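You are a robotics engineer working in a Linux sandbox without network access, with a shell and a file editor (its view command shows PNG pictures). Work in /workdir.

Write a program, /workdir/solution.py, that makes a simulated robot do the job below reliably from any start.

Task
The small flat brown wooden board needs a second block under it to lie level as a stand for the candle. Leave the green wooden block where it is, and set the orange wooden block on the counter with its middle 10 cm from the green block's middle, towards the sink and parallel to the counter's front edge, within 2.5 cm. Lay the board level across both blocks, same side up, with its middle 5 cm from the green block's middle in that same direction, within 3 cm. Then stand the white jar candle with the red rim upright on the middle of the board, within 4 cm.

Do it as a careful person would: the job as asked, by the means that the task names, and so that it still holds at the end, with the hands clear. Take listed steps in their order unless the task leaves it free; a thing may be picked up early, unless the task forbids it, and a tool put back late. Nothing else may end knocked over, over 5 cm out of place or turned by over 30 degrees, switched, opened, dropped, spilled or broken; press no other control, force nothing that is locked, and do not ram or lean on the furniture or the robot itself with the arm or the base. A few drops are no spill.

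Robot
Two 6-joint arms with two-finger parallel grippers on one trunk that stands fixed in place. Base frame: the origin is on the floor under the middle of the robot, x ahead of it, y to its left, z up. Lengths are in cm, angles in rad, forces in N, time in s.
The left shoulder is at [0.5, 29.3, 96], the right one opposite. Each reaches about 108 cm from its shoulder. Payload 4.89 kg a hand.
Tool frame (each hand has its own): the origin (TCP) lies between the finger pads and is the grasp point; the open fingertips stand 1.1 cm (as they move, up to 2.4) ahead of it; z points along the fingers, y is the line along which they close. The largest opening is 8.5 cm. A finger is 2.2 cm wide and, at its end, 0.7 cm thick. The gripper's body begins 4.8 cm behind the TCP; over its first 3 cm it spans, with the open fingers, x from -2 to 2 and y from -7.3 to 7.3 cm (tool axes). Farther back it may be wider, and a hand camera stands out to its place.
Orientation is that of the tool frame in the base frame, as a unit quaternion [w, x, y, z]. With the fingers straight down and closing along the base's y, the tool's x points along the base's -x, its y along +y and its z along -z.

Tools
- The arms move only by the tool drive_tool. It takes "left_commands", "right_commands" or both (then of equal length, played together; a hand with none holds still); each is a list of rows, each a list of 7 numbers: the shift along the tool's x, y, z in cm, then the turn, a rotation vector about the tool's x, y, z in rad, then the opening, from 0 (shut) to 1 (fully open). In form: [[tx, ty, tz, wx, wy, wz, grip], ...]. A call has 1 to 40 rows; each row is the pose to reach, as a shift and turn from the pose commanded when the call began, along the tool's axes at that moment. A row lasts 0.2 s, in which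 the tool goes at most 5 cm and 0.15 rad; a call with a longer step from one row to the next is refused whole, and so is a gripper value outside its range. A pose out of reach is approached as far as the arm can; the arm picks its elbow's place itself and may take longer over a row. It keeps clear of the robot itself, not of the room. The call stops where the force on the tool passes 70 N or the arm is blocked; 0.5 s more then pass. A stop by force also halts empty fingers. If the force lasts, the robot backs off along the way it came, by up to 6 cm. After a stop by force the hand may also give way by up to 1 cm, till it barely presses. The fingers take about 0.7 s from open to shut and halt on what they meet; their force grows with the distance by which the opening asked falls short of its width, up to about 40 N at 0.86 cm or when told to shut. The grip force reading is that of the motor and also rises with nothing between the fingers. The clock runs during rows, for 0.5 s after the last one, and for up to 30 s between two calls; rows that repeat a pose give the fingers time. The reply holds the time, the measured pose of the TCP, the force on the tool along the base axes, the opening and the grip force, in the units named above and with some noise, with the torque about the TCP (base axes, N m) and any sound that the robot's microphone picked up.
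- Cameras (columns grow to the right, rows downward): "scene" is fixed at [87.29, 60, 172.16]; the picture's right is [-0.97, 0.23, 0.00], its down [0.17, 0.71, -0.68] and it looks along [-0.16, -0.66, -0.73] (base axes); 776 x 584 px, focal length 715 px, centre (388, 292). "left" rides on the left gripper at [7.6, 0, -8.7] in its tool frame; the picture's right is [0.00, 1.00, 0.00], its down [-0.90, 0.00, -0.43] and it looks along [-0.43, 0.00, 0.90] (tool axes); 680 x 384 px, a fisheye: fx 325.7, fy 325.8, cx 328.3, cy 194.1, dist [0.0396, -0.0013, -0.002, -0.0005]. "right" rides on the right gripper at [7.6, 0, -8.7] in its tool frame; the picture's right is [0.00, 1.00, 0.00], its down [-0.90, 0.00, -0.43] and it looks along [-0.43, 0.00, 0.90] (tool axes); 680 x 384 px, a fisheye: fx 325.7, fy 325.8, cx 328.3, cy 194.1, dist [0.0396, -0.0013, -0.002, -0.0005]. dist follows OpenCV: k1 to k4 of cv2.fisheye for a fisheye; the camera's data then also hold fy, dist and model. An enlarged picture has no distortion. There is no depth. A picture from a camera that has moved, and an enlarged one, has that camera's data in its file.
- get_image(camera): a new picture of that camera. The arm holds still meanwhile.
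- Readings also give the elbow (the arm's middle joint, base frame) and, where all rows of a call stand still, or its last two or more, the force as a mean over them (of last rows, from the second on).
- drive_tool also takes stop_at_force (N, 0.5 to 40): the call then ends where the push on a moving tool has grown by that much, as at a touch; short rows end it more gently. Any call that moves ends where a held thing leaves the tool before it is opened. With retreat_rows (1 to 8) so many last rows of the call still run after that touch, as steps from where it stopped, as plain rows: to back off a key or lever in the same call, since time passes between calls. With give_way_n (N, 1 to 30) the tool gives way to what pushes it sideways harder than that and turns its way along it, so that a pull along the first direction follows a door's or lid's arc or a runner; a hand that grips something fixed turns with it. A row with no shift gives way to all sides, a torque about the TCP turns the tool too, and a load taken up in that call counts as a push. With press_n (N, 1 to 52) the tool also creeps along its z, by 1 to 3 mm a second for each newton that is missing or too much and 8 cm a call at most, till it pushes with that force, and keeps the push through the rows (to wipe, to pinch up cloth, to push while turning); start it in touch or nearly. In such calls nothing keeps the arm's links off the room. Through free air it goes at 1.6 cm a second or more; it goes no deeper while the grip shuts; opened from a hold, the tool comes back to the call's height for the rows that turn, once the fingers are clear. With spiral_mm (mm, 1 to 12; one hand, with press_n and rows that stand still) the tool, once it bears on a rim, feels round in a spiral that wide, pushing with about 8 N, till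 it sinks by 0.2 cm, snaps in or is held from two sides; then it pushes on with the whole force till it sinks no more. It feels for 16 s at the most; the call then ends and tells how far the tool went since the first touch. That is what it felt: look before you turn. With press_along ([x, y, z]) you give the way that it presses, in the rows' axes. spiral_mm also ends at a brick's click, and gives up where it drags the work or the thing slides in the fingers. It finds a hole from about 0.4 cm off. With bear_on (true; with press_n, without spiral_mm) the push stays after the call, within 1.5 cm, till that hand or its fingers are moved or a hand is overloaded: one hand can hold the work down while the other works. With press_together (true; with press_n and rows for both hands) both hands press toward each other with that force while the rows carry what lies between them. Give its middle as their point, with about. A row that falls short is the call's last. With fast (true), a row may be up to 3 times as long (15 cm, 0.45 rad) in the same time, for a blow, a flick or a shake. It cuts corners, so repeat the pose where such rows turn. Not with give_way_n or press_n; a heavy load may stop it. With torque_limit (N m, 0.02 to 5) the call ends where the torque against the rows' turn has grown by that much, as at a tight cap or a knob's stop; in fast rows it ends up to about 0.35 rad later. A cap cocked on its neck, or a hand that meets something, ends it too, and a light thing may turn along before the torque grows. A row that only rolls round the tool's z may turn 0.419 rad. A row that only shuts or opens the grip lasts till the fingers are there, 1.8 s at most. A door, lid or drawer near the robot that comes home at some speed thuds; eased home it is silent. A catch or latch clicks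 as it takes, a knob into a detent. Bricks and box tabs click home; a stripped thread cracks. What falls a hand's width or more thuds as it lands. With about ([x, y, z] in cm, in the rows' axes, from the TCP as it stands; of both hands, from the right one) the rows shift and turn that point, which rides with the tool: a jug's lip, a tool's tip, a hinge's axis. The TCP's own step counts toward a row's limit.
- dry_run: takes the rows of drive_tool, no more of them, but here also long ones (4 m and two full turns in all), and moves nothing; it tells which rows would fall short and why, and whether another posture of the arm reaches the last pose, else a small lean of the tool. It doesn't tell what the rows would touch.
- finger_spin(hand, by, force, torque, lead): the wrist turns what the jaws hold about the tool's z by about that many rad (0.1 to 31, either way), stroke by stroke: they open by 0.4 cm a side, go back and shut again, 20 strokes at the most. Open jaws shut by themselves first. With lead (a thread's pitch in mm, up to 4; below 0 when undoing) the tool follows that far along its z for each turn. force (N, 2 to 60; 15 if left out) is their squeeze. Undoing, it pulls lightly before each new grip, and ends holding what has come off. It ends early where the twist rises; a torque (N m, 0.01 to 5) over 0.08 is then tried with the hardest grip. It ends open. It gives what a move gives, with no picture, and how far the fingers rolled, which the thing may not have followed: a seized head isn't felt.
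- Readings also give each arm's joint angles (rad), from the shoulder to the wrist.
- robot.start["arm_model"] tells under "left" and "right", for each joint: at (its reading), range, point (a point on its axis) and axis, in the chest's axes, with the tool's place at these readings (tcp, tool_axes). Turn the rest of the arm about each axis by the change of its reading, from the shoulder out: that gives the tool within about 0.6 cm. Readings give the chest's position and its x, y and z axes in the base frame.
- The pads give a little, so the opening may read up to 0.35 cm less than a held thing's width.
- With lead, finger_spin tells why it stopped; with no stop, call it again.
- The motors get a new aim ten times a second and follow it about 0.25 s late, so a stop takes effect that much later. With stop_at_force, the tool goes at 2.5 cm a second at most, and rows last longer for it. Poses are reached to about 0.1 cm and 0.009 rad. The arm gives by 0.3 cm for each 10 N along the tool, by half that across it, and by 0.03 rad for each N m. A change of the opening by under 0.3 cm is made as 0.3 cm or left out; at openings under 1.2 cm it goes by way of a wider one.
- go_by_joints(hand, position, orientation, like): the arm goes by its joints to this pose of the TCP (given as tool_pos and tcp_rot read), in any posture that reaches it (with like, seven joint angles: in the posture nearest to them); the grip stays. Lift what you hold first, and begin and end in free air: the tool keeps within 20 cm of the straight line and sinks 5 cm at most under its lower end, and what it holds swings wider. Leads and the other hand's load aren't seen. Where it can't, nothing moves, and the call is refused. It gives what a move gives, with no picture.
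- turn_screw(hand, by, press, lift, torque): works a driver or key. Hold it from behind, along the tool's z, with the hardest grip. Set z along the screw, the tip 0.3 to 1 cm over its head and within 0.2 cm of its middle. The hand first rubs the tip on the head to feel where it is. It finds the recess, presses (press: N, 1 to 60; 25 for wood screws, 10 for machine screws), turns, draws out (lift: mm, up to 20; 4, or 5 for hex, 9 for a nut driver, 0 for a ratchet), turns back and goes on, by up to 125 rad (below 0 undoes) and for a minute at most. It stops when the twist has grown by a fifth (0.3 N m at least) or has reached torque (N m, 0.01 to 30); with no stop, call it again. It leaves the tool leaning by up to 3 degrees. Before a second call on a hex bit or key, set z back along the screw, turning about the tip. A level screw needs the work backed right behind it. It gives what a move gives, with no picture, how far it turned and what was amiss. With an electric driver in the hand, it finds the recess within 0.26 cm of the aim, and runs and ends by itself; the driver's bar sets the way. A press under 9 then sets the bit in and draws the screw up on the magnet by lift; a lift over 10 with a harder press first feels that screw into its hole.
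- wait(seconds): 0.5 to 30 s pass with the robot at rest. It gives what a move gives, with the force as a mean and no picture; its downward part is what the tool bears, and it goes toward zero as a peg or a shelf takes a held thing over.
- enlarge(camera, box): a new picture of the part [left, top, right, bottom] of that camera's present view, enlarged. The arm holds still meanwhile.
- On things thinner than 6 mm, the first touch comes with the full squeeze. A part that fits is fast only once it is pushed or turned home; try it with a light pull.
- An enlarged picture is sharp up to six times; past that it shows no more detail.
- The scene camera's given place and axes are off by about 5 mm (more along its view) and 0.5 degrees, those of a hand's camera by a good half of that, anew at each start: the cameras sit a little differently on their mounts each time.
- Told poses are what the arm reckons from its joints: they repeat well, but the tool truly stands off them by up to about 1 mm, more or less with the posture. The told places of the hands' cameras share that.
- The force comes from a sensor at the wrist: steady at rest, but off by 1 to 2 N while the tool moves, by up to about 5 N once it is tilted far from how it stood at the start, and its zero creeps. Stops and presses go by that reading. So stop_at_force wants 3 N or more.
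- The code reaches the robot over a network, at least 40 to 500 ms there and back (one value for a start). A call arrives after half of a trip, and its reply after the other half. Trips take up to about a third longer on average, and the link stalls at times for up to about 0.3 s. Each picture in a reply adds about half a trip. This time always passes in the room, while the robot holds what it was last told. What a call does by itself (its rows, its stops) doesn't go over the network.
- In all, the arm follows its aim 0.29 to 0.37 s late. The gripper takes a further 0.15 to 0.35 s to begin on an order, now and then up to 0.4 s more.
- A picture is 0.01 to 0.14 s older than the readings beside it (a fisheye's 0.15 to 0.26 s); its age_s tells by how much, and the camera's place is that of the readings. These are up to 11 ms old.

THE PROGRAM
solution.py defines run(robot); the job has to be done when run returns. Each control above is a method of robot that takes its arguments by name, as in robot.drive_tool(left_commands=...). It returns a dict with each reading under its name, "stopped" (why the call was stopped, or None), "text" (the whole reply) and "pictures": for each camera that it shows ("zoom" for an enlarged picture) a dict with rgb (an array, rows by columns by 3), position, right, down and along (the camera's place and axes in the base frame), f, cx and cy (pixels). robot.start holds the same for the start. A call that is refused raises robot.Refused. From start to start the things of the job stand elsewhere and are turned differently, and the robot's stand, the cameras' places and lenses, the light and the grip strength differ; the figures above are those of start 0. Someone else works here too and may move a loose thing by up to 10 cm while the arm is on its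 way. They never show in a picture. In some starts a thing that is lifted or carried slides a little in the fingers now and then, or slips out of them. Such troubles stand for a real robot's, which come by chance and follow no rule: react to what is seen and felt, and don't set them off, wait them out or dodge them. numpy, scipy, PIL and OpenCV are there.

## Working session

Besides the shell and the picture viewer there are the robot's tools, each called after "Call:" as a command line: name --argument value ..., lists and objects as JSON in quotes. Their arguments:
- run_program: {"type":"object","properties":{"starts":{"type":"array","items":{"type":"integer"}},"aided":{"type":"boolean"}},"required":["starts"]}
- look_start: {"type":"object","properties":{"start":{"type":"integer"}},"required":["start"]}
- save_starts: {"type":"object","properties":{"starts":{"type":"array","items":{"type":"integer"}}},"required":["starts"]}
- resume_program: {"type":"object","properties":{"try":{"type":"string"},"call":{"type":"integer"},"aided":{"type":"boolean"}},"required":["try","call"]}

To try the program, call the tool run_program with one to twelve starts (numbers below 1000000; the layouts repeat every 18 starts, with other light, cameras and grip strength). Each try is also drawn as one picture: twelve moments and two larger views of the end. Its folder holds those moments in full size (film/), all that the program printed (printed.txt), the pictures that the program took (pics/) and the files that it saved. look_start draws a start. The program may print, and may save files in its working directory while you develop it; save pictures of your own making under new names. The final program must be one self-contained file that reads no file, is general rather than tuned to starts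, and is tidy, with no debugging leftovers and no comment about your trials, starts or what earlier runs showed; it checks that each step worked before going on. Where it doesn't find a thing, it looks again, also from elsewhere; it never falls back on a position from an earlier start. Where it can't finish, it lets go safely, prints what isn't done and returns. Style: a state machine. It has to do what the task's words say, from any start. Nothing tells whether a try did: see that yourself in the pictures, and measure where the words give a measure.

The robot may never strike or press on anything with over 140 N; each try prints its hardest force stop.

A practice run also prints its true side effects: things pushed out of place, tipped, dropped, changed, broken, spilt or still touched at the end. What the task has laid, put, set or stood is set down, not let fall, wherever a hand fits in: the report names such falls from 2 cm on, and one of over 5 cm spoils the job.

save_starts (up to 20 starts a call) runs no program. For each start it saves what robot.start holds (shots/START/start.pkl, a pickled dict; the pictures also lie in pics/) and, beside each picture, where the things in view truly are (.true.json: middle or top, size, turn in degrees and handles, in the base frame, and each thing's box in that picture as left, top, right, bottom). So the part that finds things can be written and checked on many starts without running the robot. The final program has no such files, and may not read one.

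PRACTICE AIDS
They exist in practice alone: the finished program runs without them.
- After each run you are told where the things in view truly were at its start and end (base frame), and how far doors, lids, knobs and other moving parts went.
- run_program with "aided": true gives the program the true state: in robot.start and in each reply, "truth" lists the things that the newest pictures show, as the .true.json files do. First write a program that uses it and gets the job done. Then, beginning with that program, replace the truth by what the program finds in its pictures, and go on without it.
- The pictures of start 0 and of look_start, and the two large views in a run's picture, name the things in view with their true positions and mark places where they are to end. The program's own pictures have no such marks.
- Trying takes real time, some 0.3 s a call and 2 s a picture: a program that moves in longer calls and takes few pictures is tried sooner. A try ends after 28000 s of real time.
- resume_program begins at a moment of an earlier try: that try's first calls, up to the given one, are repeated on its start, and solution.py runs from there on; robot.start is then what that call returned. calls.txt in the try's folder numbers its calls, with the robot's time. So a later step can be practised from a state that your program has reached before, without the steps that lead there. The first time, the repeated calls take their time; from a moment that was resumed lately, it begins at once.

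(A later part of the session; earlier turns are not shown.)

View /workdir/pics/m0.png

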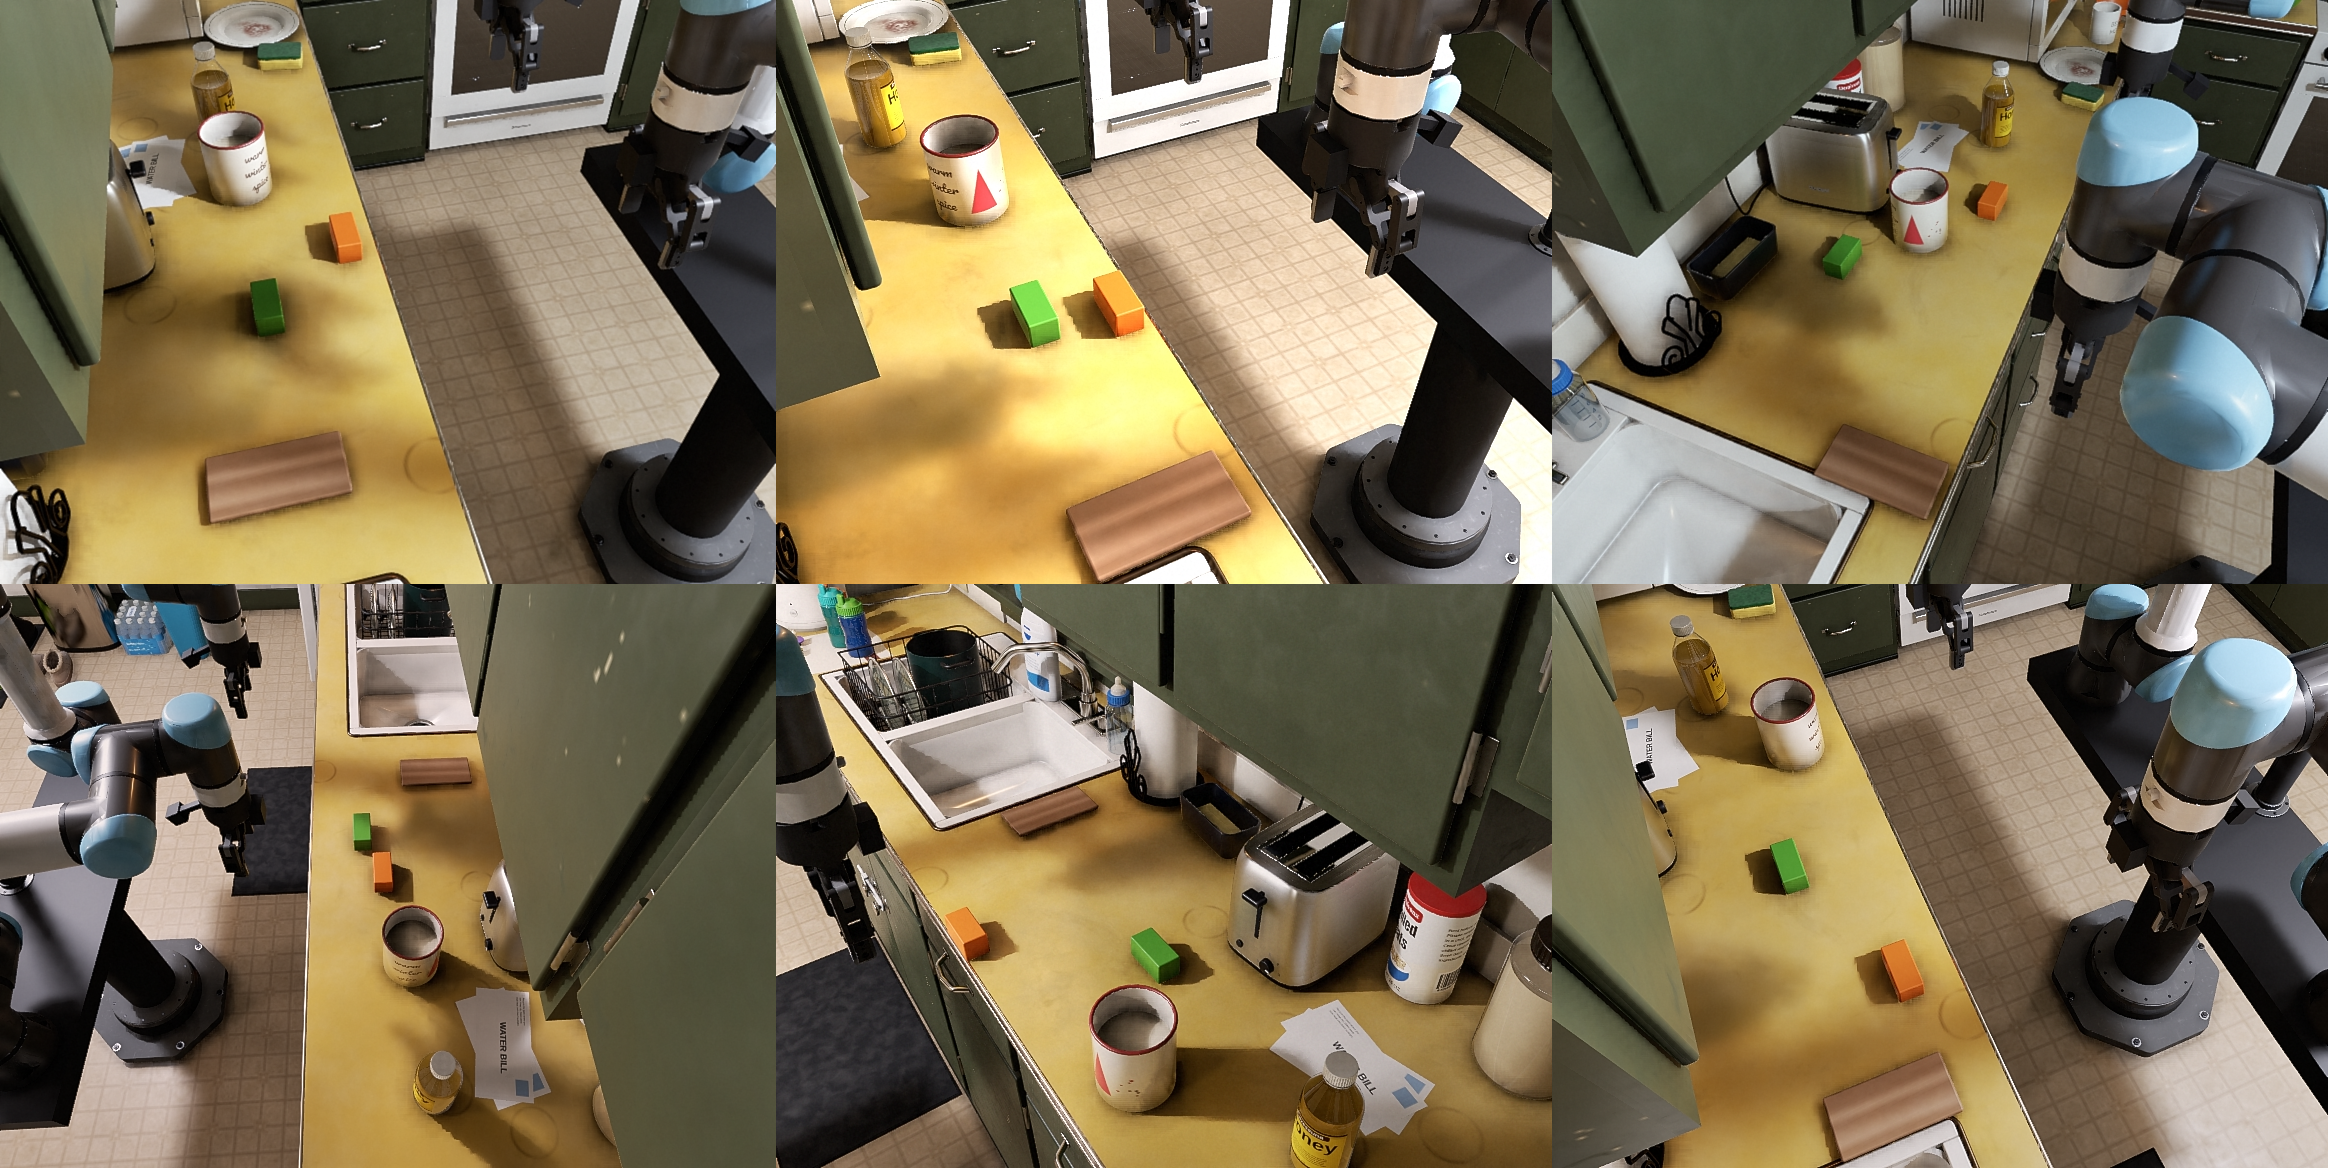

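View /workdir/pics/m1.png

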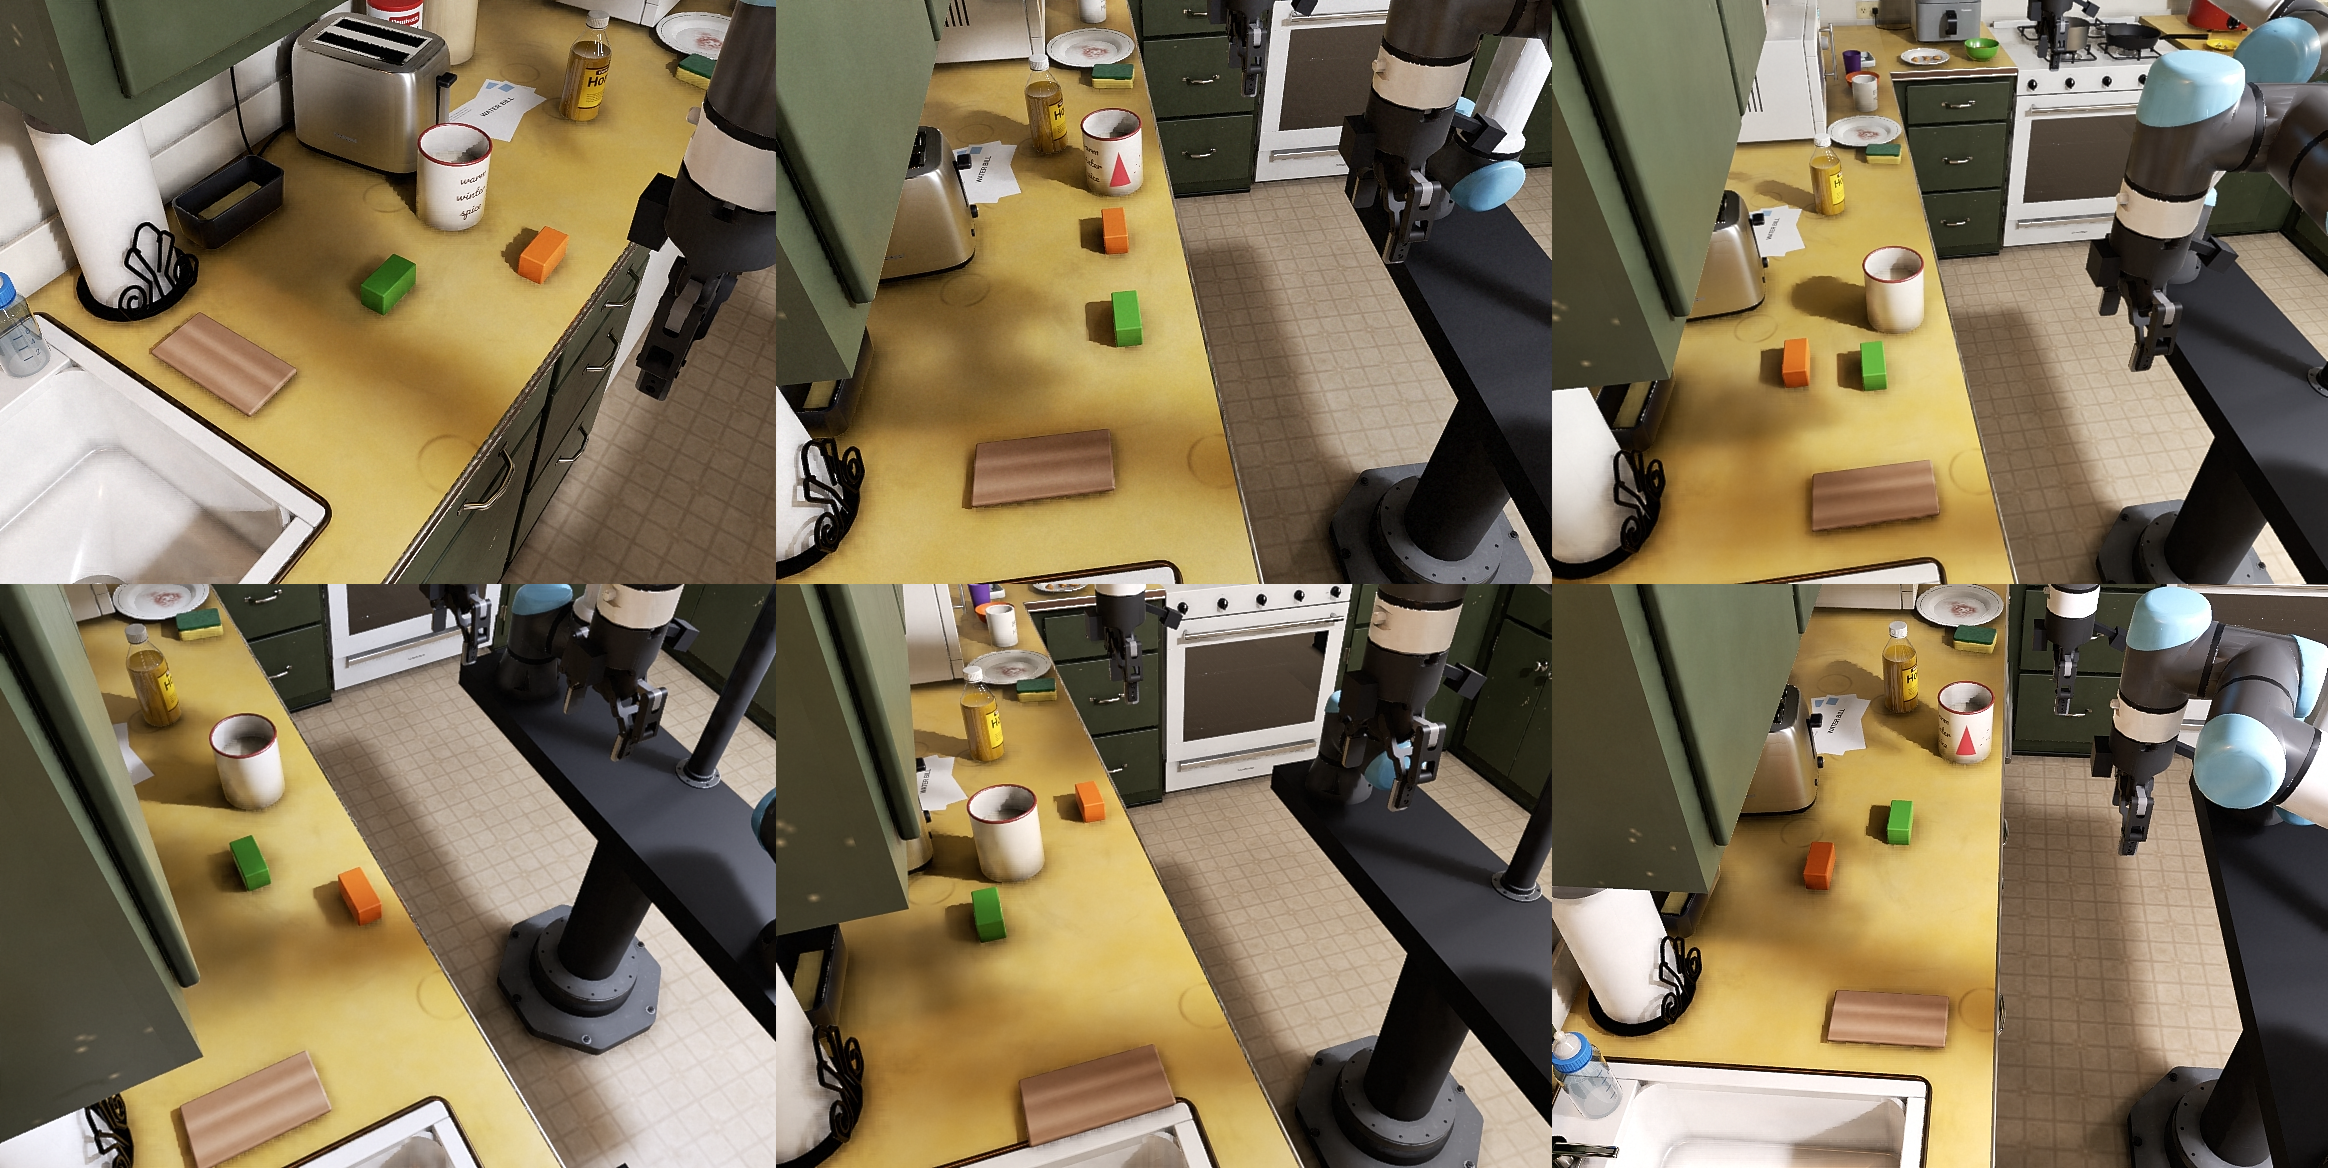

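View /workdir/pics/m2.png

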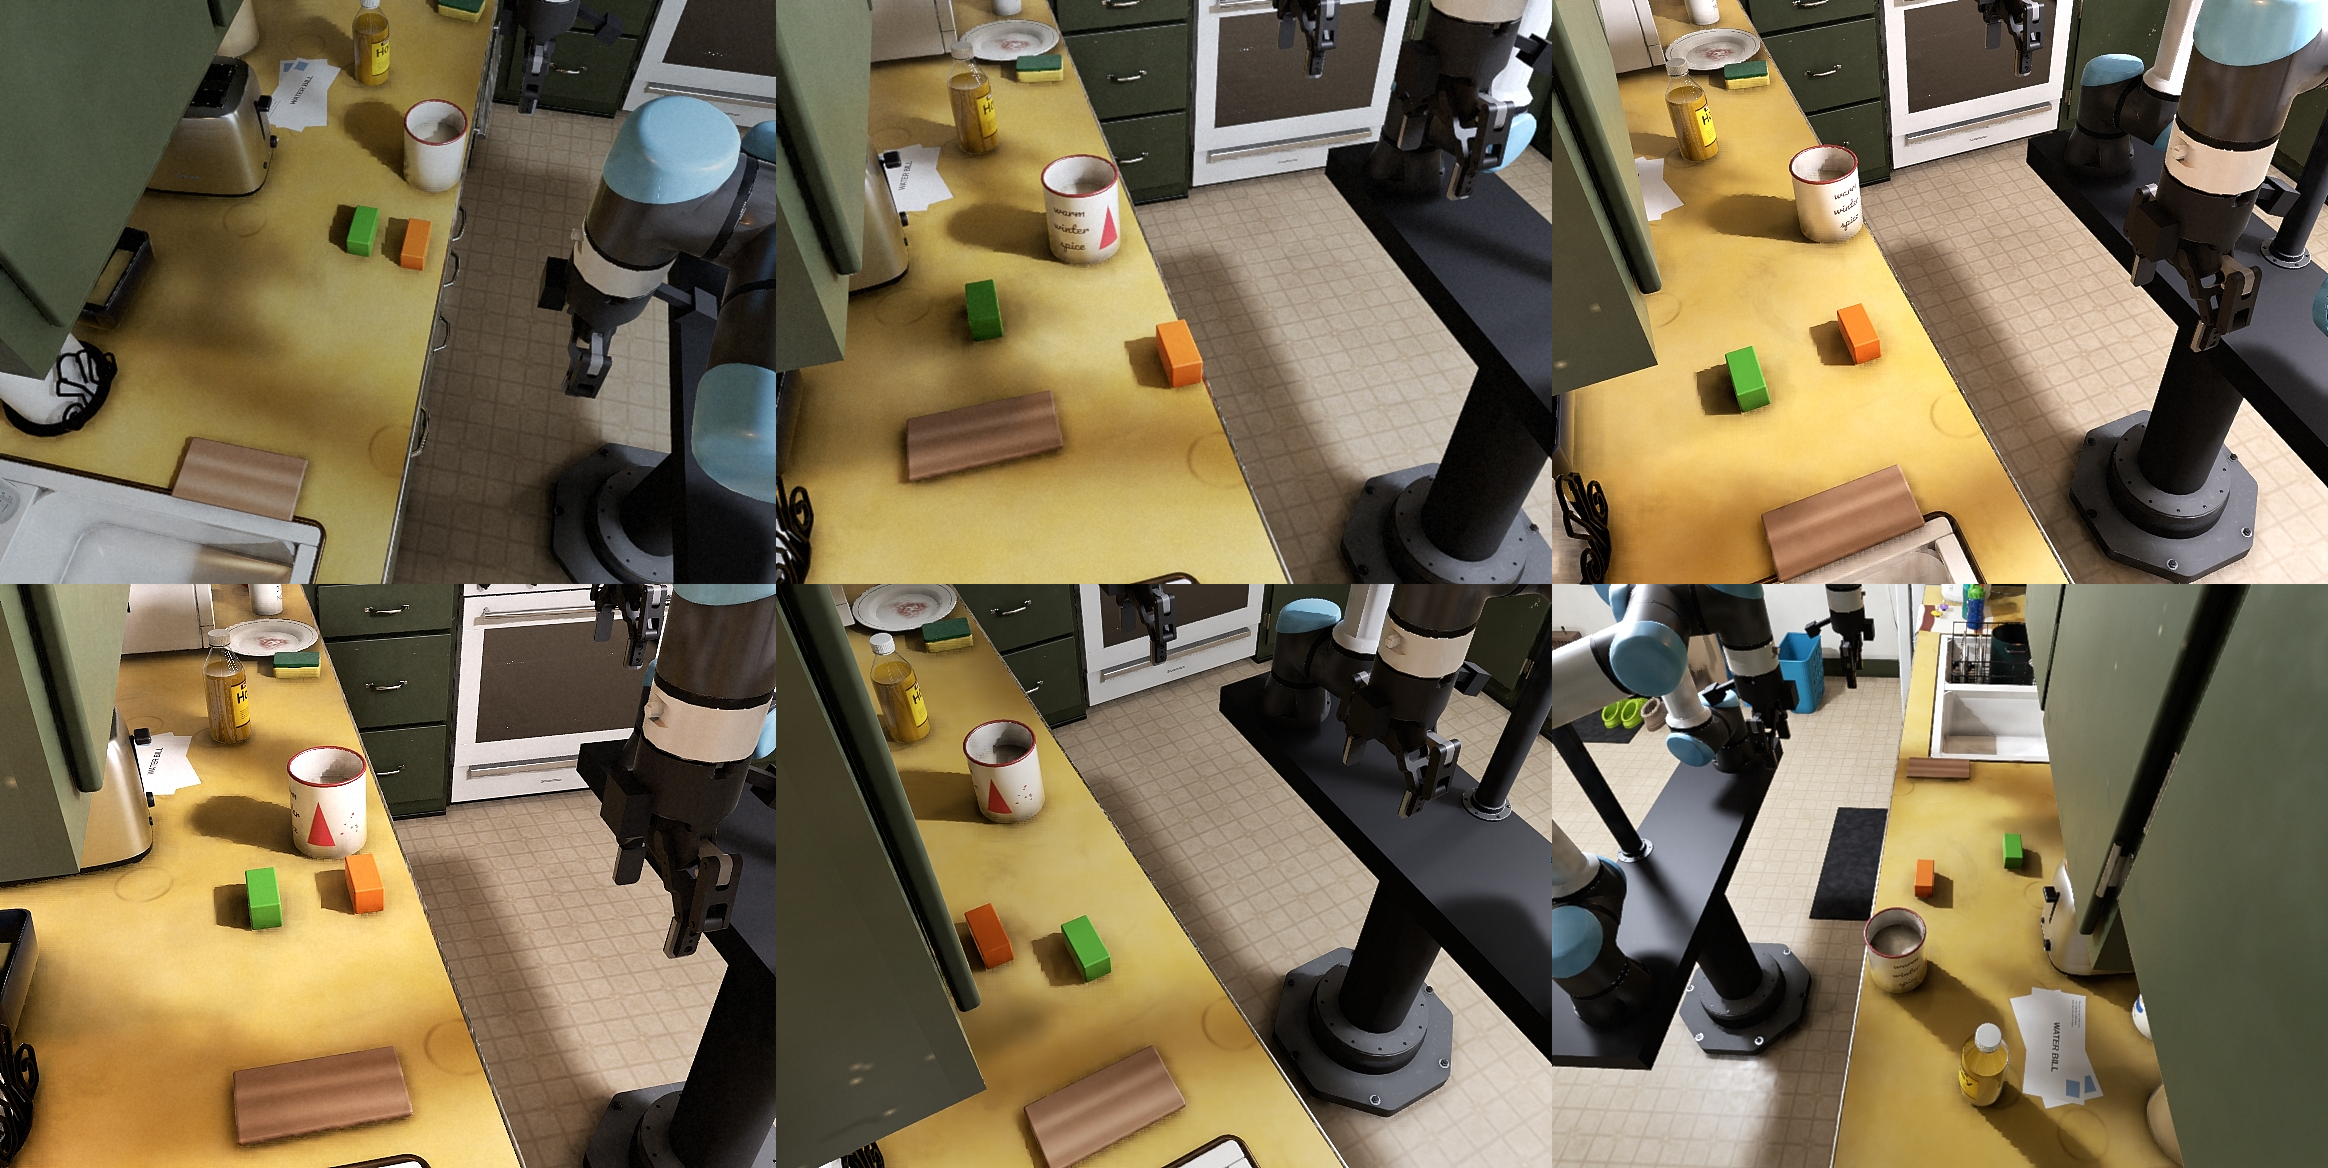

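```bash
mkdir -p /workdir/dev; cd /workdir; cat > dev/base.py <<'E'
import math
import numpy as np
import cv2
from scipy.spatial.transform import Rotation as Rot

def unit(v):
    v=np.asarray(v,float); return v/np.linalg.norm(v)
def quat_matrix(q):
    return Rot.from_quat([q[1],q[2],q[3],q[0]]).as_matrix()
def rotm(v): return Rot.from_rotvec(np.asarray(v,float)).as_matrix()
def rotv(R): return Rot.from_matrix(R).as_rotvec()
def frame(z,y):
    z=unit(z); y=np.asarray(y,float); y=unit(y-z*(y@z)); return np.column_stack([np.cross(y,z),y,z])
def down_frame(heading,tilt=0.0,roll=0.0):
    R0=np.diag([-1.,1,-1])
    return rotm([0,0,heading])@rotm([0,-tilt,0])@R0@rotm([0,0,roll])

class Bot:
    def __init__(s,robot):
        s.r=robot; s.last=robot.start; s.grip={'left':1.0,'right':1.0}; s.n=0
    def pose(s,h):
        return np.array(s.last[h+'_tool_pos'],float),quat_matrix(s.last[h+'_tcp_rot'])
    def rows(s,h,way,step,turn,grip):
        p0,R0=s.pose(h); out=[]; pa,Ra=p0,R0
        for p,R in way:
            p=np.asarray(p,float); w=rotv(Ra.T@R)
            n=max(1,math.ceil(max(np.linalg.norm(p-pa)/step,np.linalg.norm(w)/turn)))
            for i in range(1,n+1):
                out.append([*(R0.T@(pa+(p-pa)*i/n-p0)),*rotv(R0.T@Ra@rotm(w*i/n)),grip])
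            pa,Ra=p,R
        return [[float(x) for x in r] for r in out]
    def note(s,tag,hs):
        L=s.last
        for h in hs:
            print(tag,h,'t',L['time_s'],'p',L[h+'_tool_pos'],'F',L[h+'_contact_force'],'M',L[h+'_moment'],'w',L[h+'_gripper_width'],'gf',L[h+'_gripper_force'],'stop',L['stopped'])
    def move(s,h,way,step=4.0,turn=0.12,grip=None,tag='move',**kw):
        if grip is not None: s.grip[h]=grip
        rows=s.rows(h,way,step,turn,s.grip[h])
        s.last=s.r.drive_tool(**{h+'_commands':rows},**kw)
        s.note(tag,[h]); return s.last
    def setgrip(s,h,g):
        s.grip[h]=g
        s.last=s.r.drive_tool(**{h+'_commands':[[0,0,0,0,0,0,g]]*2}); s.note('grip',[h])
    def both(s,wl,wr,step=3.0,turn=0.1,tag='both',**kw):
        a=s.rows('left',wl,step,turn,s.grip['left']); b=s.rows('right',wr,step,turn,s.grip['right'])
        while len(a)<len(b): a.append(a[-1])
        while len(b)<len(a): b.append(b[-1])
        s.last=s.r.drive_tool(left_commands=a,right_commands=b,**kw); s.note(tag,['left','right']); return s.last
def project(pic,P):
    P=np.asarray(P,float); d=P-pic['position']
    x,y,z=d@pic['right'],d@pic['down'],d@pic['along']
    if pic.get('model')=='fisheye':
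        r=np.hypot(x,y); th=np.arctan2(r,z); k=pic['dist']; t2=th*th
        s=th*(1+t2*(k[0]+t2*(k[1]+t2*(k[2]+t2*k[3]))))/np.maximum(r,1e-9)
    else: s=1/z
    return np.stack([pic['cx']+pic['f']*x*s,pic['cy']+pic.get('fy',pic['f'])*y*s],-1)
def zoom(bot,cam,P,size):
    pic=bot.r.get_image(camera=cam)['pictures'][cam] if cam!='scene' else bot.r.start['pictures']['scene']
    u,v=project(pic,P); H,W=pic['rgb'].shape[:2]
    l=int(np.clip(u-size/2,0,W-size)); t=int(np.clip(v-size*3/8,0,H-size*3/4))
    return bot.r.enlarge(camera=cam,box=[l,t,l+size,t+int(size*3/4)])
def truth(rep,name):
    T=rep['truth']
    if isinstance(T,dict): T=T.get('things',T)
    for t in T:
        if t['name']==name: return t
E
cat > dev/e1.py <<'E'
def run(robot):
    import os
    print(os.getcwd(), os.path.exists('/workdir/dev'))
    b=Bot(robot)
    print(robot.start['truth'])
    B=np.array(truth(robot.start,'butter dish lid')['centre']); C=np.array(truth(robot.start,'jar candle')['centre'])
    zoom(b,'scene',B,200); zoom(b,'scene',C,160); zoom(b,'scene',robot.start['left_tool_pos']+np.array([0,0,8]),300)
    # side view of board
    r=b.move('left',[([58,B[1],105],down_frame(0,0.9))])
    print(r['text']); print(r.keys(), r['pictures'].keys())
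    zoom(b,'left',B,200)
    b.move('left',[([60,B[1],89],down_frame(0,1.0))])
    zoom(b,'left',B,200)
    b.move('left',[([55,B[1],112],down_frame(0,1.0))])
    robot.get_image(camera='left')
    b.move('right',[([C[0]-8,C[1],118],down_frame(0,0.1))])
    robot.get_image(camera='right')
    b.move('right',[([C[0]-18,C[1],115],down_frame(0,0.5))])
    robot.get_image(camera='right')
    b.move('right',[([55,-25,120],down_frame(0,1.1))])
    robot.get_image(camera='right')
    robot.get_image(camera='scene')
E
cat dev/base.py dev/e1.py > solution.py
```

```text
(no output)
```

Call:
run_program --starts '[7]' --aided true

```text
start 7: the program ran to its end; ended at 13 s after 18 calls; force stops 1, the hardest at 81 N; side effects: none; picture: runs/002_start7/film.png
truly, at the start (base frame, cm): building brick middle [71.0, -24.1, 93.0], turned -90.0 degrees; toaster counter top [81.0, -15.0, 91.0], turned -90.0 degrees; butter dish lid middle [83.4, 20.1, 91.6], turned 0.0 degrees; jar candle middle [69.7, -41.6, 97.2], turned 161.0 degrees; building brick middle [70.8, -3.0, 93.0], turned -90.0 degrees
truly, at the end (base frame, cm): building brick middle [71.0, -24.1, 93.0], turned -90.0 degrees; toaster counter top [81.0, -15.0, 91.0], turned -90.0 degrees; butter dish lid middle [83.4, 20.1, 91.6], turned 0.0 degrees; jar candle middle [69.7, -41.6, 97.2], turned 161.0 degrees; building brick middle [70.8, -3.0, 93.0], turned -90.0 degrees
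truly, parts that move: cutlery drawer slides from 0 (shut) to 450 (open) mm: 0 at the start, 0 to 0 on the way, 0 at the end; pull-out bread board slides from 0 (shut) to 360 (open) mm: 0 at the start, 0 to 0 on the way, 0 at the end; toaster browning dial turns from 0 (shut) to 250 (open) degrees: 100 at the start, 100 to 100 on the way, 100 at the end; toaster cancel button slides from 0 (shut) to 2 (open) mm: -0 at the start, -0 to -0 on the way, -0 at the end
.0], 'size': [90.0, 38.0], 'yaw': -90.0}, {'name': 'butter dish lid', 'centre': [83.4, 20.1, 91.6], 'size': [17.4, 8.9, 1.3], 'yaw': 0.0, 'tilt': 0, 'foot_top_z': [91.0, 92.3]}, {'name': 'jar candle', 'centre': [69.7, -41.6, 97.2], 'size': [10.8, 10.8, 12.5], 'yaw': 161.0, 'tilt': 0, 'foot_top_z': [91.0, 103.5]}, {'name': 'building brick', 'centre': [70.8, -3.0, 93.0], 'size': [8.0, 4.0, 4.0], 'yaw': -90.0, 'tilt': 0, 'foot_top_z': [91.0, 95.0]}]
move left t 2.9 p [58.07, 20.15, 104.98] F [-0.5, 0.2, 0.9] M [0.01, 0.01, -0.07] w 8.52 gf 0.0 stop None
time_s: 2.9
left_tool_pos: [58.07, 20.15, 104.98]
left_tcp_rot: [0.434, 0.0, 0.901, -0.001]
left_contact_force: [-0.5, 0.2, 0.9]
left_moment: [0.01, 0.01, -0.07]
left_gripper_width: 8.52
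left_gripper_force: 0.0
left_joint angles: [0.237, 0.04, 0.0, 2.258, 3.183, 1.752, 0.148]
left_elbow: [7.5, 40.9, 138.5]
right_tool_pos: [50.59, -24.3, 120.13]
right_tcp_rot: [-0.001, -0.001, 1.0, 0.0]
right_contact_force: [0.4, 0.2, 0.6]
right_moment: [-0.03, 0.04, -0.01]
right_gripper_width: 8.52
right_gripper_force: 0.1
right_joint angles: [0.096, -0.063, 0.0, 1.482, 1.419, 1.571, 0.094]
right_elbow: [3.31, -41.59, 138.41]
left joints allow a turn about the tool's z of: [3.142, -2.793]
chest position: [0.01, -0.03, 96.0]
chest axes: [[1.0, 0.0, -0.0001], [0.0, 1.0, 0.0], [0.0001, 0.0, 1.0]]
dict_keys(['stopped', 'text', 'time_s', 'left_tool_pos', 'left_tcp_rot', 'left_contact_force', 'left_moment', 'left_gripper_width', 'left_gripper_force', 'left_joint angles', 'left_elbow', 'right_tool_pos', 'right_tcp_rot', 'right_contact_force', 'right_moment', 'right_gripper_width', 'right_gripper_force', 'right_joint angles', 'right_elbow', "left joints allow a turn about the tool's z of", 'chest position', 'chest axes', 'truth', 'pictures']) dict_keys([])
move left t 5.2 p [59.53, 20.14, 92.44] F [-3.0, 0.1, 5.1] M [0.03, -0.03, -0.07] w 8.56 gf 0.3 stop stopped in row 5 (left hand): the force on the tool passed its limit at 81 N (the readings are from after the stop); the commanded pose is now the measured one
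move left t 7.4 p [55.25, 20.16, 111.89] F [0.2, 0.7, 0.2] M [-0.02, 0.0, -0.15] w 8.52 gf 0.1 stop None
move right t 9.6 p [61.72, -41.61, 118.06] F [0.7, -0.6, 0.4] M [0.06, 0.11, 0.02] w 8.52 gf 0.0 stop None
move right t 11.2 p [51.64, -41.64, 114.95] F [4.2, -2.8, -1.2] M [0.31, 0.48, 0.23] w 8.52 gf 0.0 stop None
move right t 13.1 p [54.97, -24.98, 120.11] F [8.0, -6.2, -1.4] M [0.32, 0.37, 0.88] w 8.52 gf 0.2 stop None
```

```bash
cd /workdir; ls -R runs/002_start7; head -c 600 runs/002_start7/printed.txt; cat runs/002_start7/calls.txt; cat > dev/mont.py <<'E'
import sys,cv2,numpy as np
def mont(files,out,cols=3,w=680):
    ims=[]
    for f in files:
        i=cv2.imread(f) if isinstance(f,str) else f
        i=cv2.resize(i,(w,int(i.shape[0]*w/i.shape[1])),interpolation=cv2.INTER_AREA if i.shape[1]>w else cv2.INTER_CUBIC)
        if isinstance(f,str): cv2.putText(i,f.split('/')[-1],(4,14),0,0.5,(255,255,0),1)
        ims.append(i)
    rows=[]
    for k in range(0,len(ims),cols):
        r=ims[k:k+cols]; h=max(i.shape[0] for i in r)
        r=[np.pad(i,((0,h-i.shape[0]),(0,0),(0,0))) for i in r]
        r+= [np.zeros((h,w,3),np.uint8)]*(cols-len(r)); rows.append(np.hstack(r))
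    cv2.imwrite(out,np.vstack(rows))
if __name__=='__main__':
    mont(sys.argv[3:],'/workdir/pics/v.png',int(sys.argv[1]),int(sys.argv[2]))
E
python3 dev/mont.py 3 680 $(ls runs/002_start7/pics/*.png | grep -v '/000_')
```

```text
runs/002_start7:
calls.txt
film
film.png
pics
printed.txt
solution.py

runs/002_start7/film:
00_0s.png
01_0s.png
02_5s.png
03_5s.png
04_5s.png
05_11s.png
06_11s.png
07_13s.png
08_13s.png
09_13s.png
10_13s.png
11_13s.png

runs/002_start7/pics:
000_left.json
000_left.png
000_right.json
000_right.png
000_scene.json
000_scene.png
001_zoom.json
001_zoom.png
002_zoom.json
002_zoom.png
003_zoom.json
003_zoom.png
005_left.json
005_left.png
006_zoom.json
006_zoom.png
009_left.json
009_left.png
010_zoom.json
010_zoom.png
012_left.json
012_left.png
014_right.json
014_right.png
017_right.json
017_right.png
019_right.json
019_right.png
020_scene.json
020_scene.png
/workdir/runs/002_start7 True
[{'name': 'building brick', 'centre': [71.0, -24.1, 93.0], 'size': [8.0, 4.0, 4.0], 'yaw': -90.0, 'tilt': 0, 'foot_top_z': [91.0, 95.0]}, {'name': 'toaster counter', 'top': [81.0, -15.0, 91.0], 'size': [90.0, 38.0], 'yaw': -90.0}, {'name': 'butter dish lid', 'centre': [83.4, 20.1, 91.6], 'size': [17.4, 8.9, 1.3], 'yaw': 0.0, 'tilt': 0, 'foot_top_z': [91.0, 92.3]}, {'name': 'jar candle', 'centre': [69.7, -41.6, 97.2], 'size': [10.8, 10.8, 12.5], 'yaw': 161.0, 'tilt': 0, 'foot_top_z': [91.0, 103.5]}, {'name': 'building brick', 'centre': [70.8, -3.0, 93.0], 'size': [1 0.1 s enlarge
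2 0.2 s enlarge
3 0.4 s enlarge
4 2.9 s drive_tool
5 3.0 s get_image
6 3.2 s enlarge
7 5.2 s drive_tool
8 5.2 s get_image
9 5.4 s enlarge
10 7.4 s drive_tool
11 7.6 s get_image
12 9.6 s drive_tool
13 9.7 s get_image
14 11.2 s drive_tool
15 11.3 s get_image
16 13.1 s drive_tool
17 13.2 s get_image
18 13.4 s get_image
```

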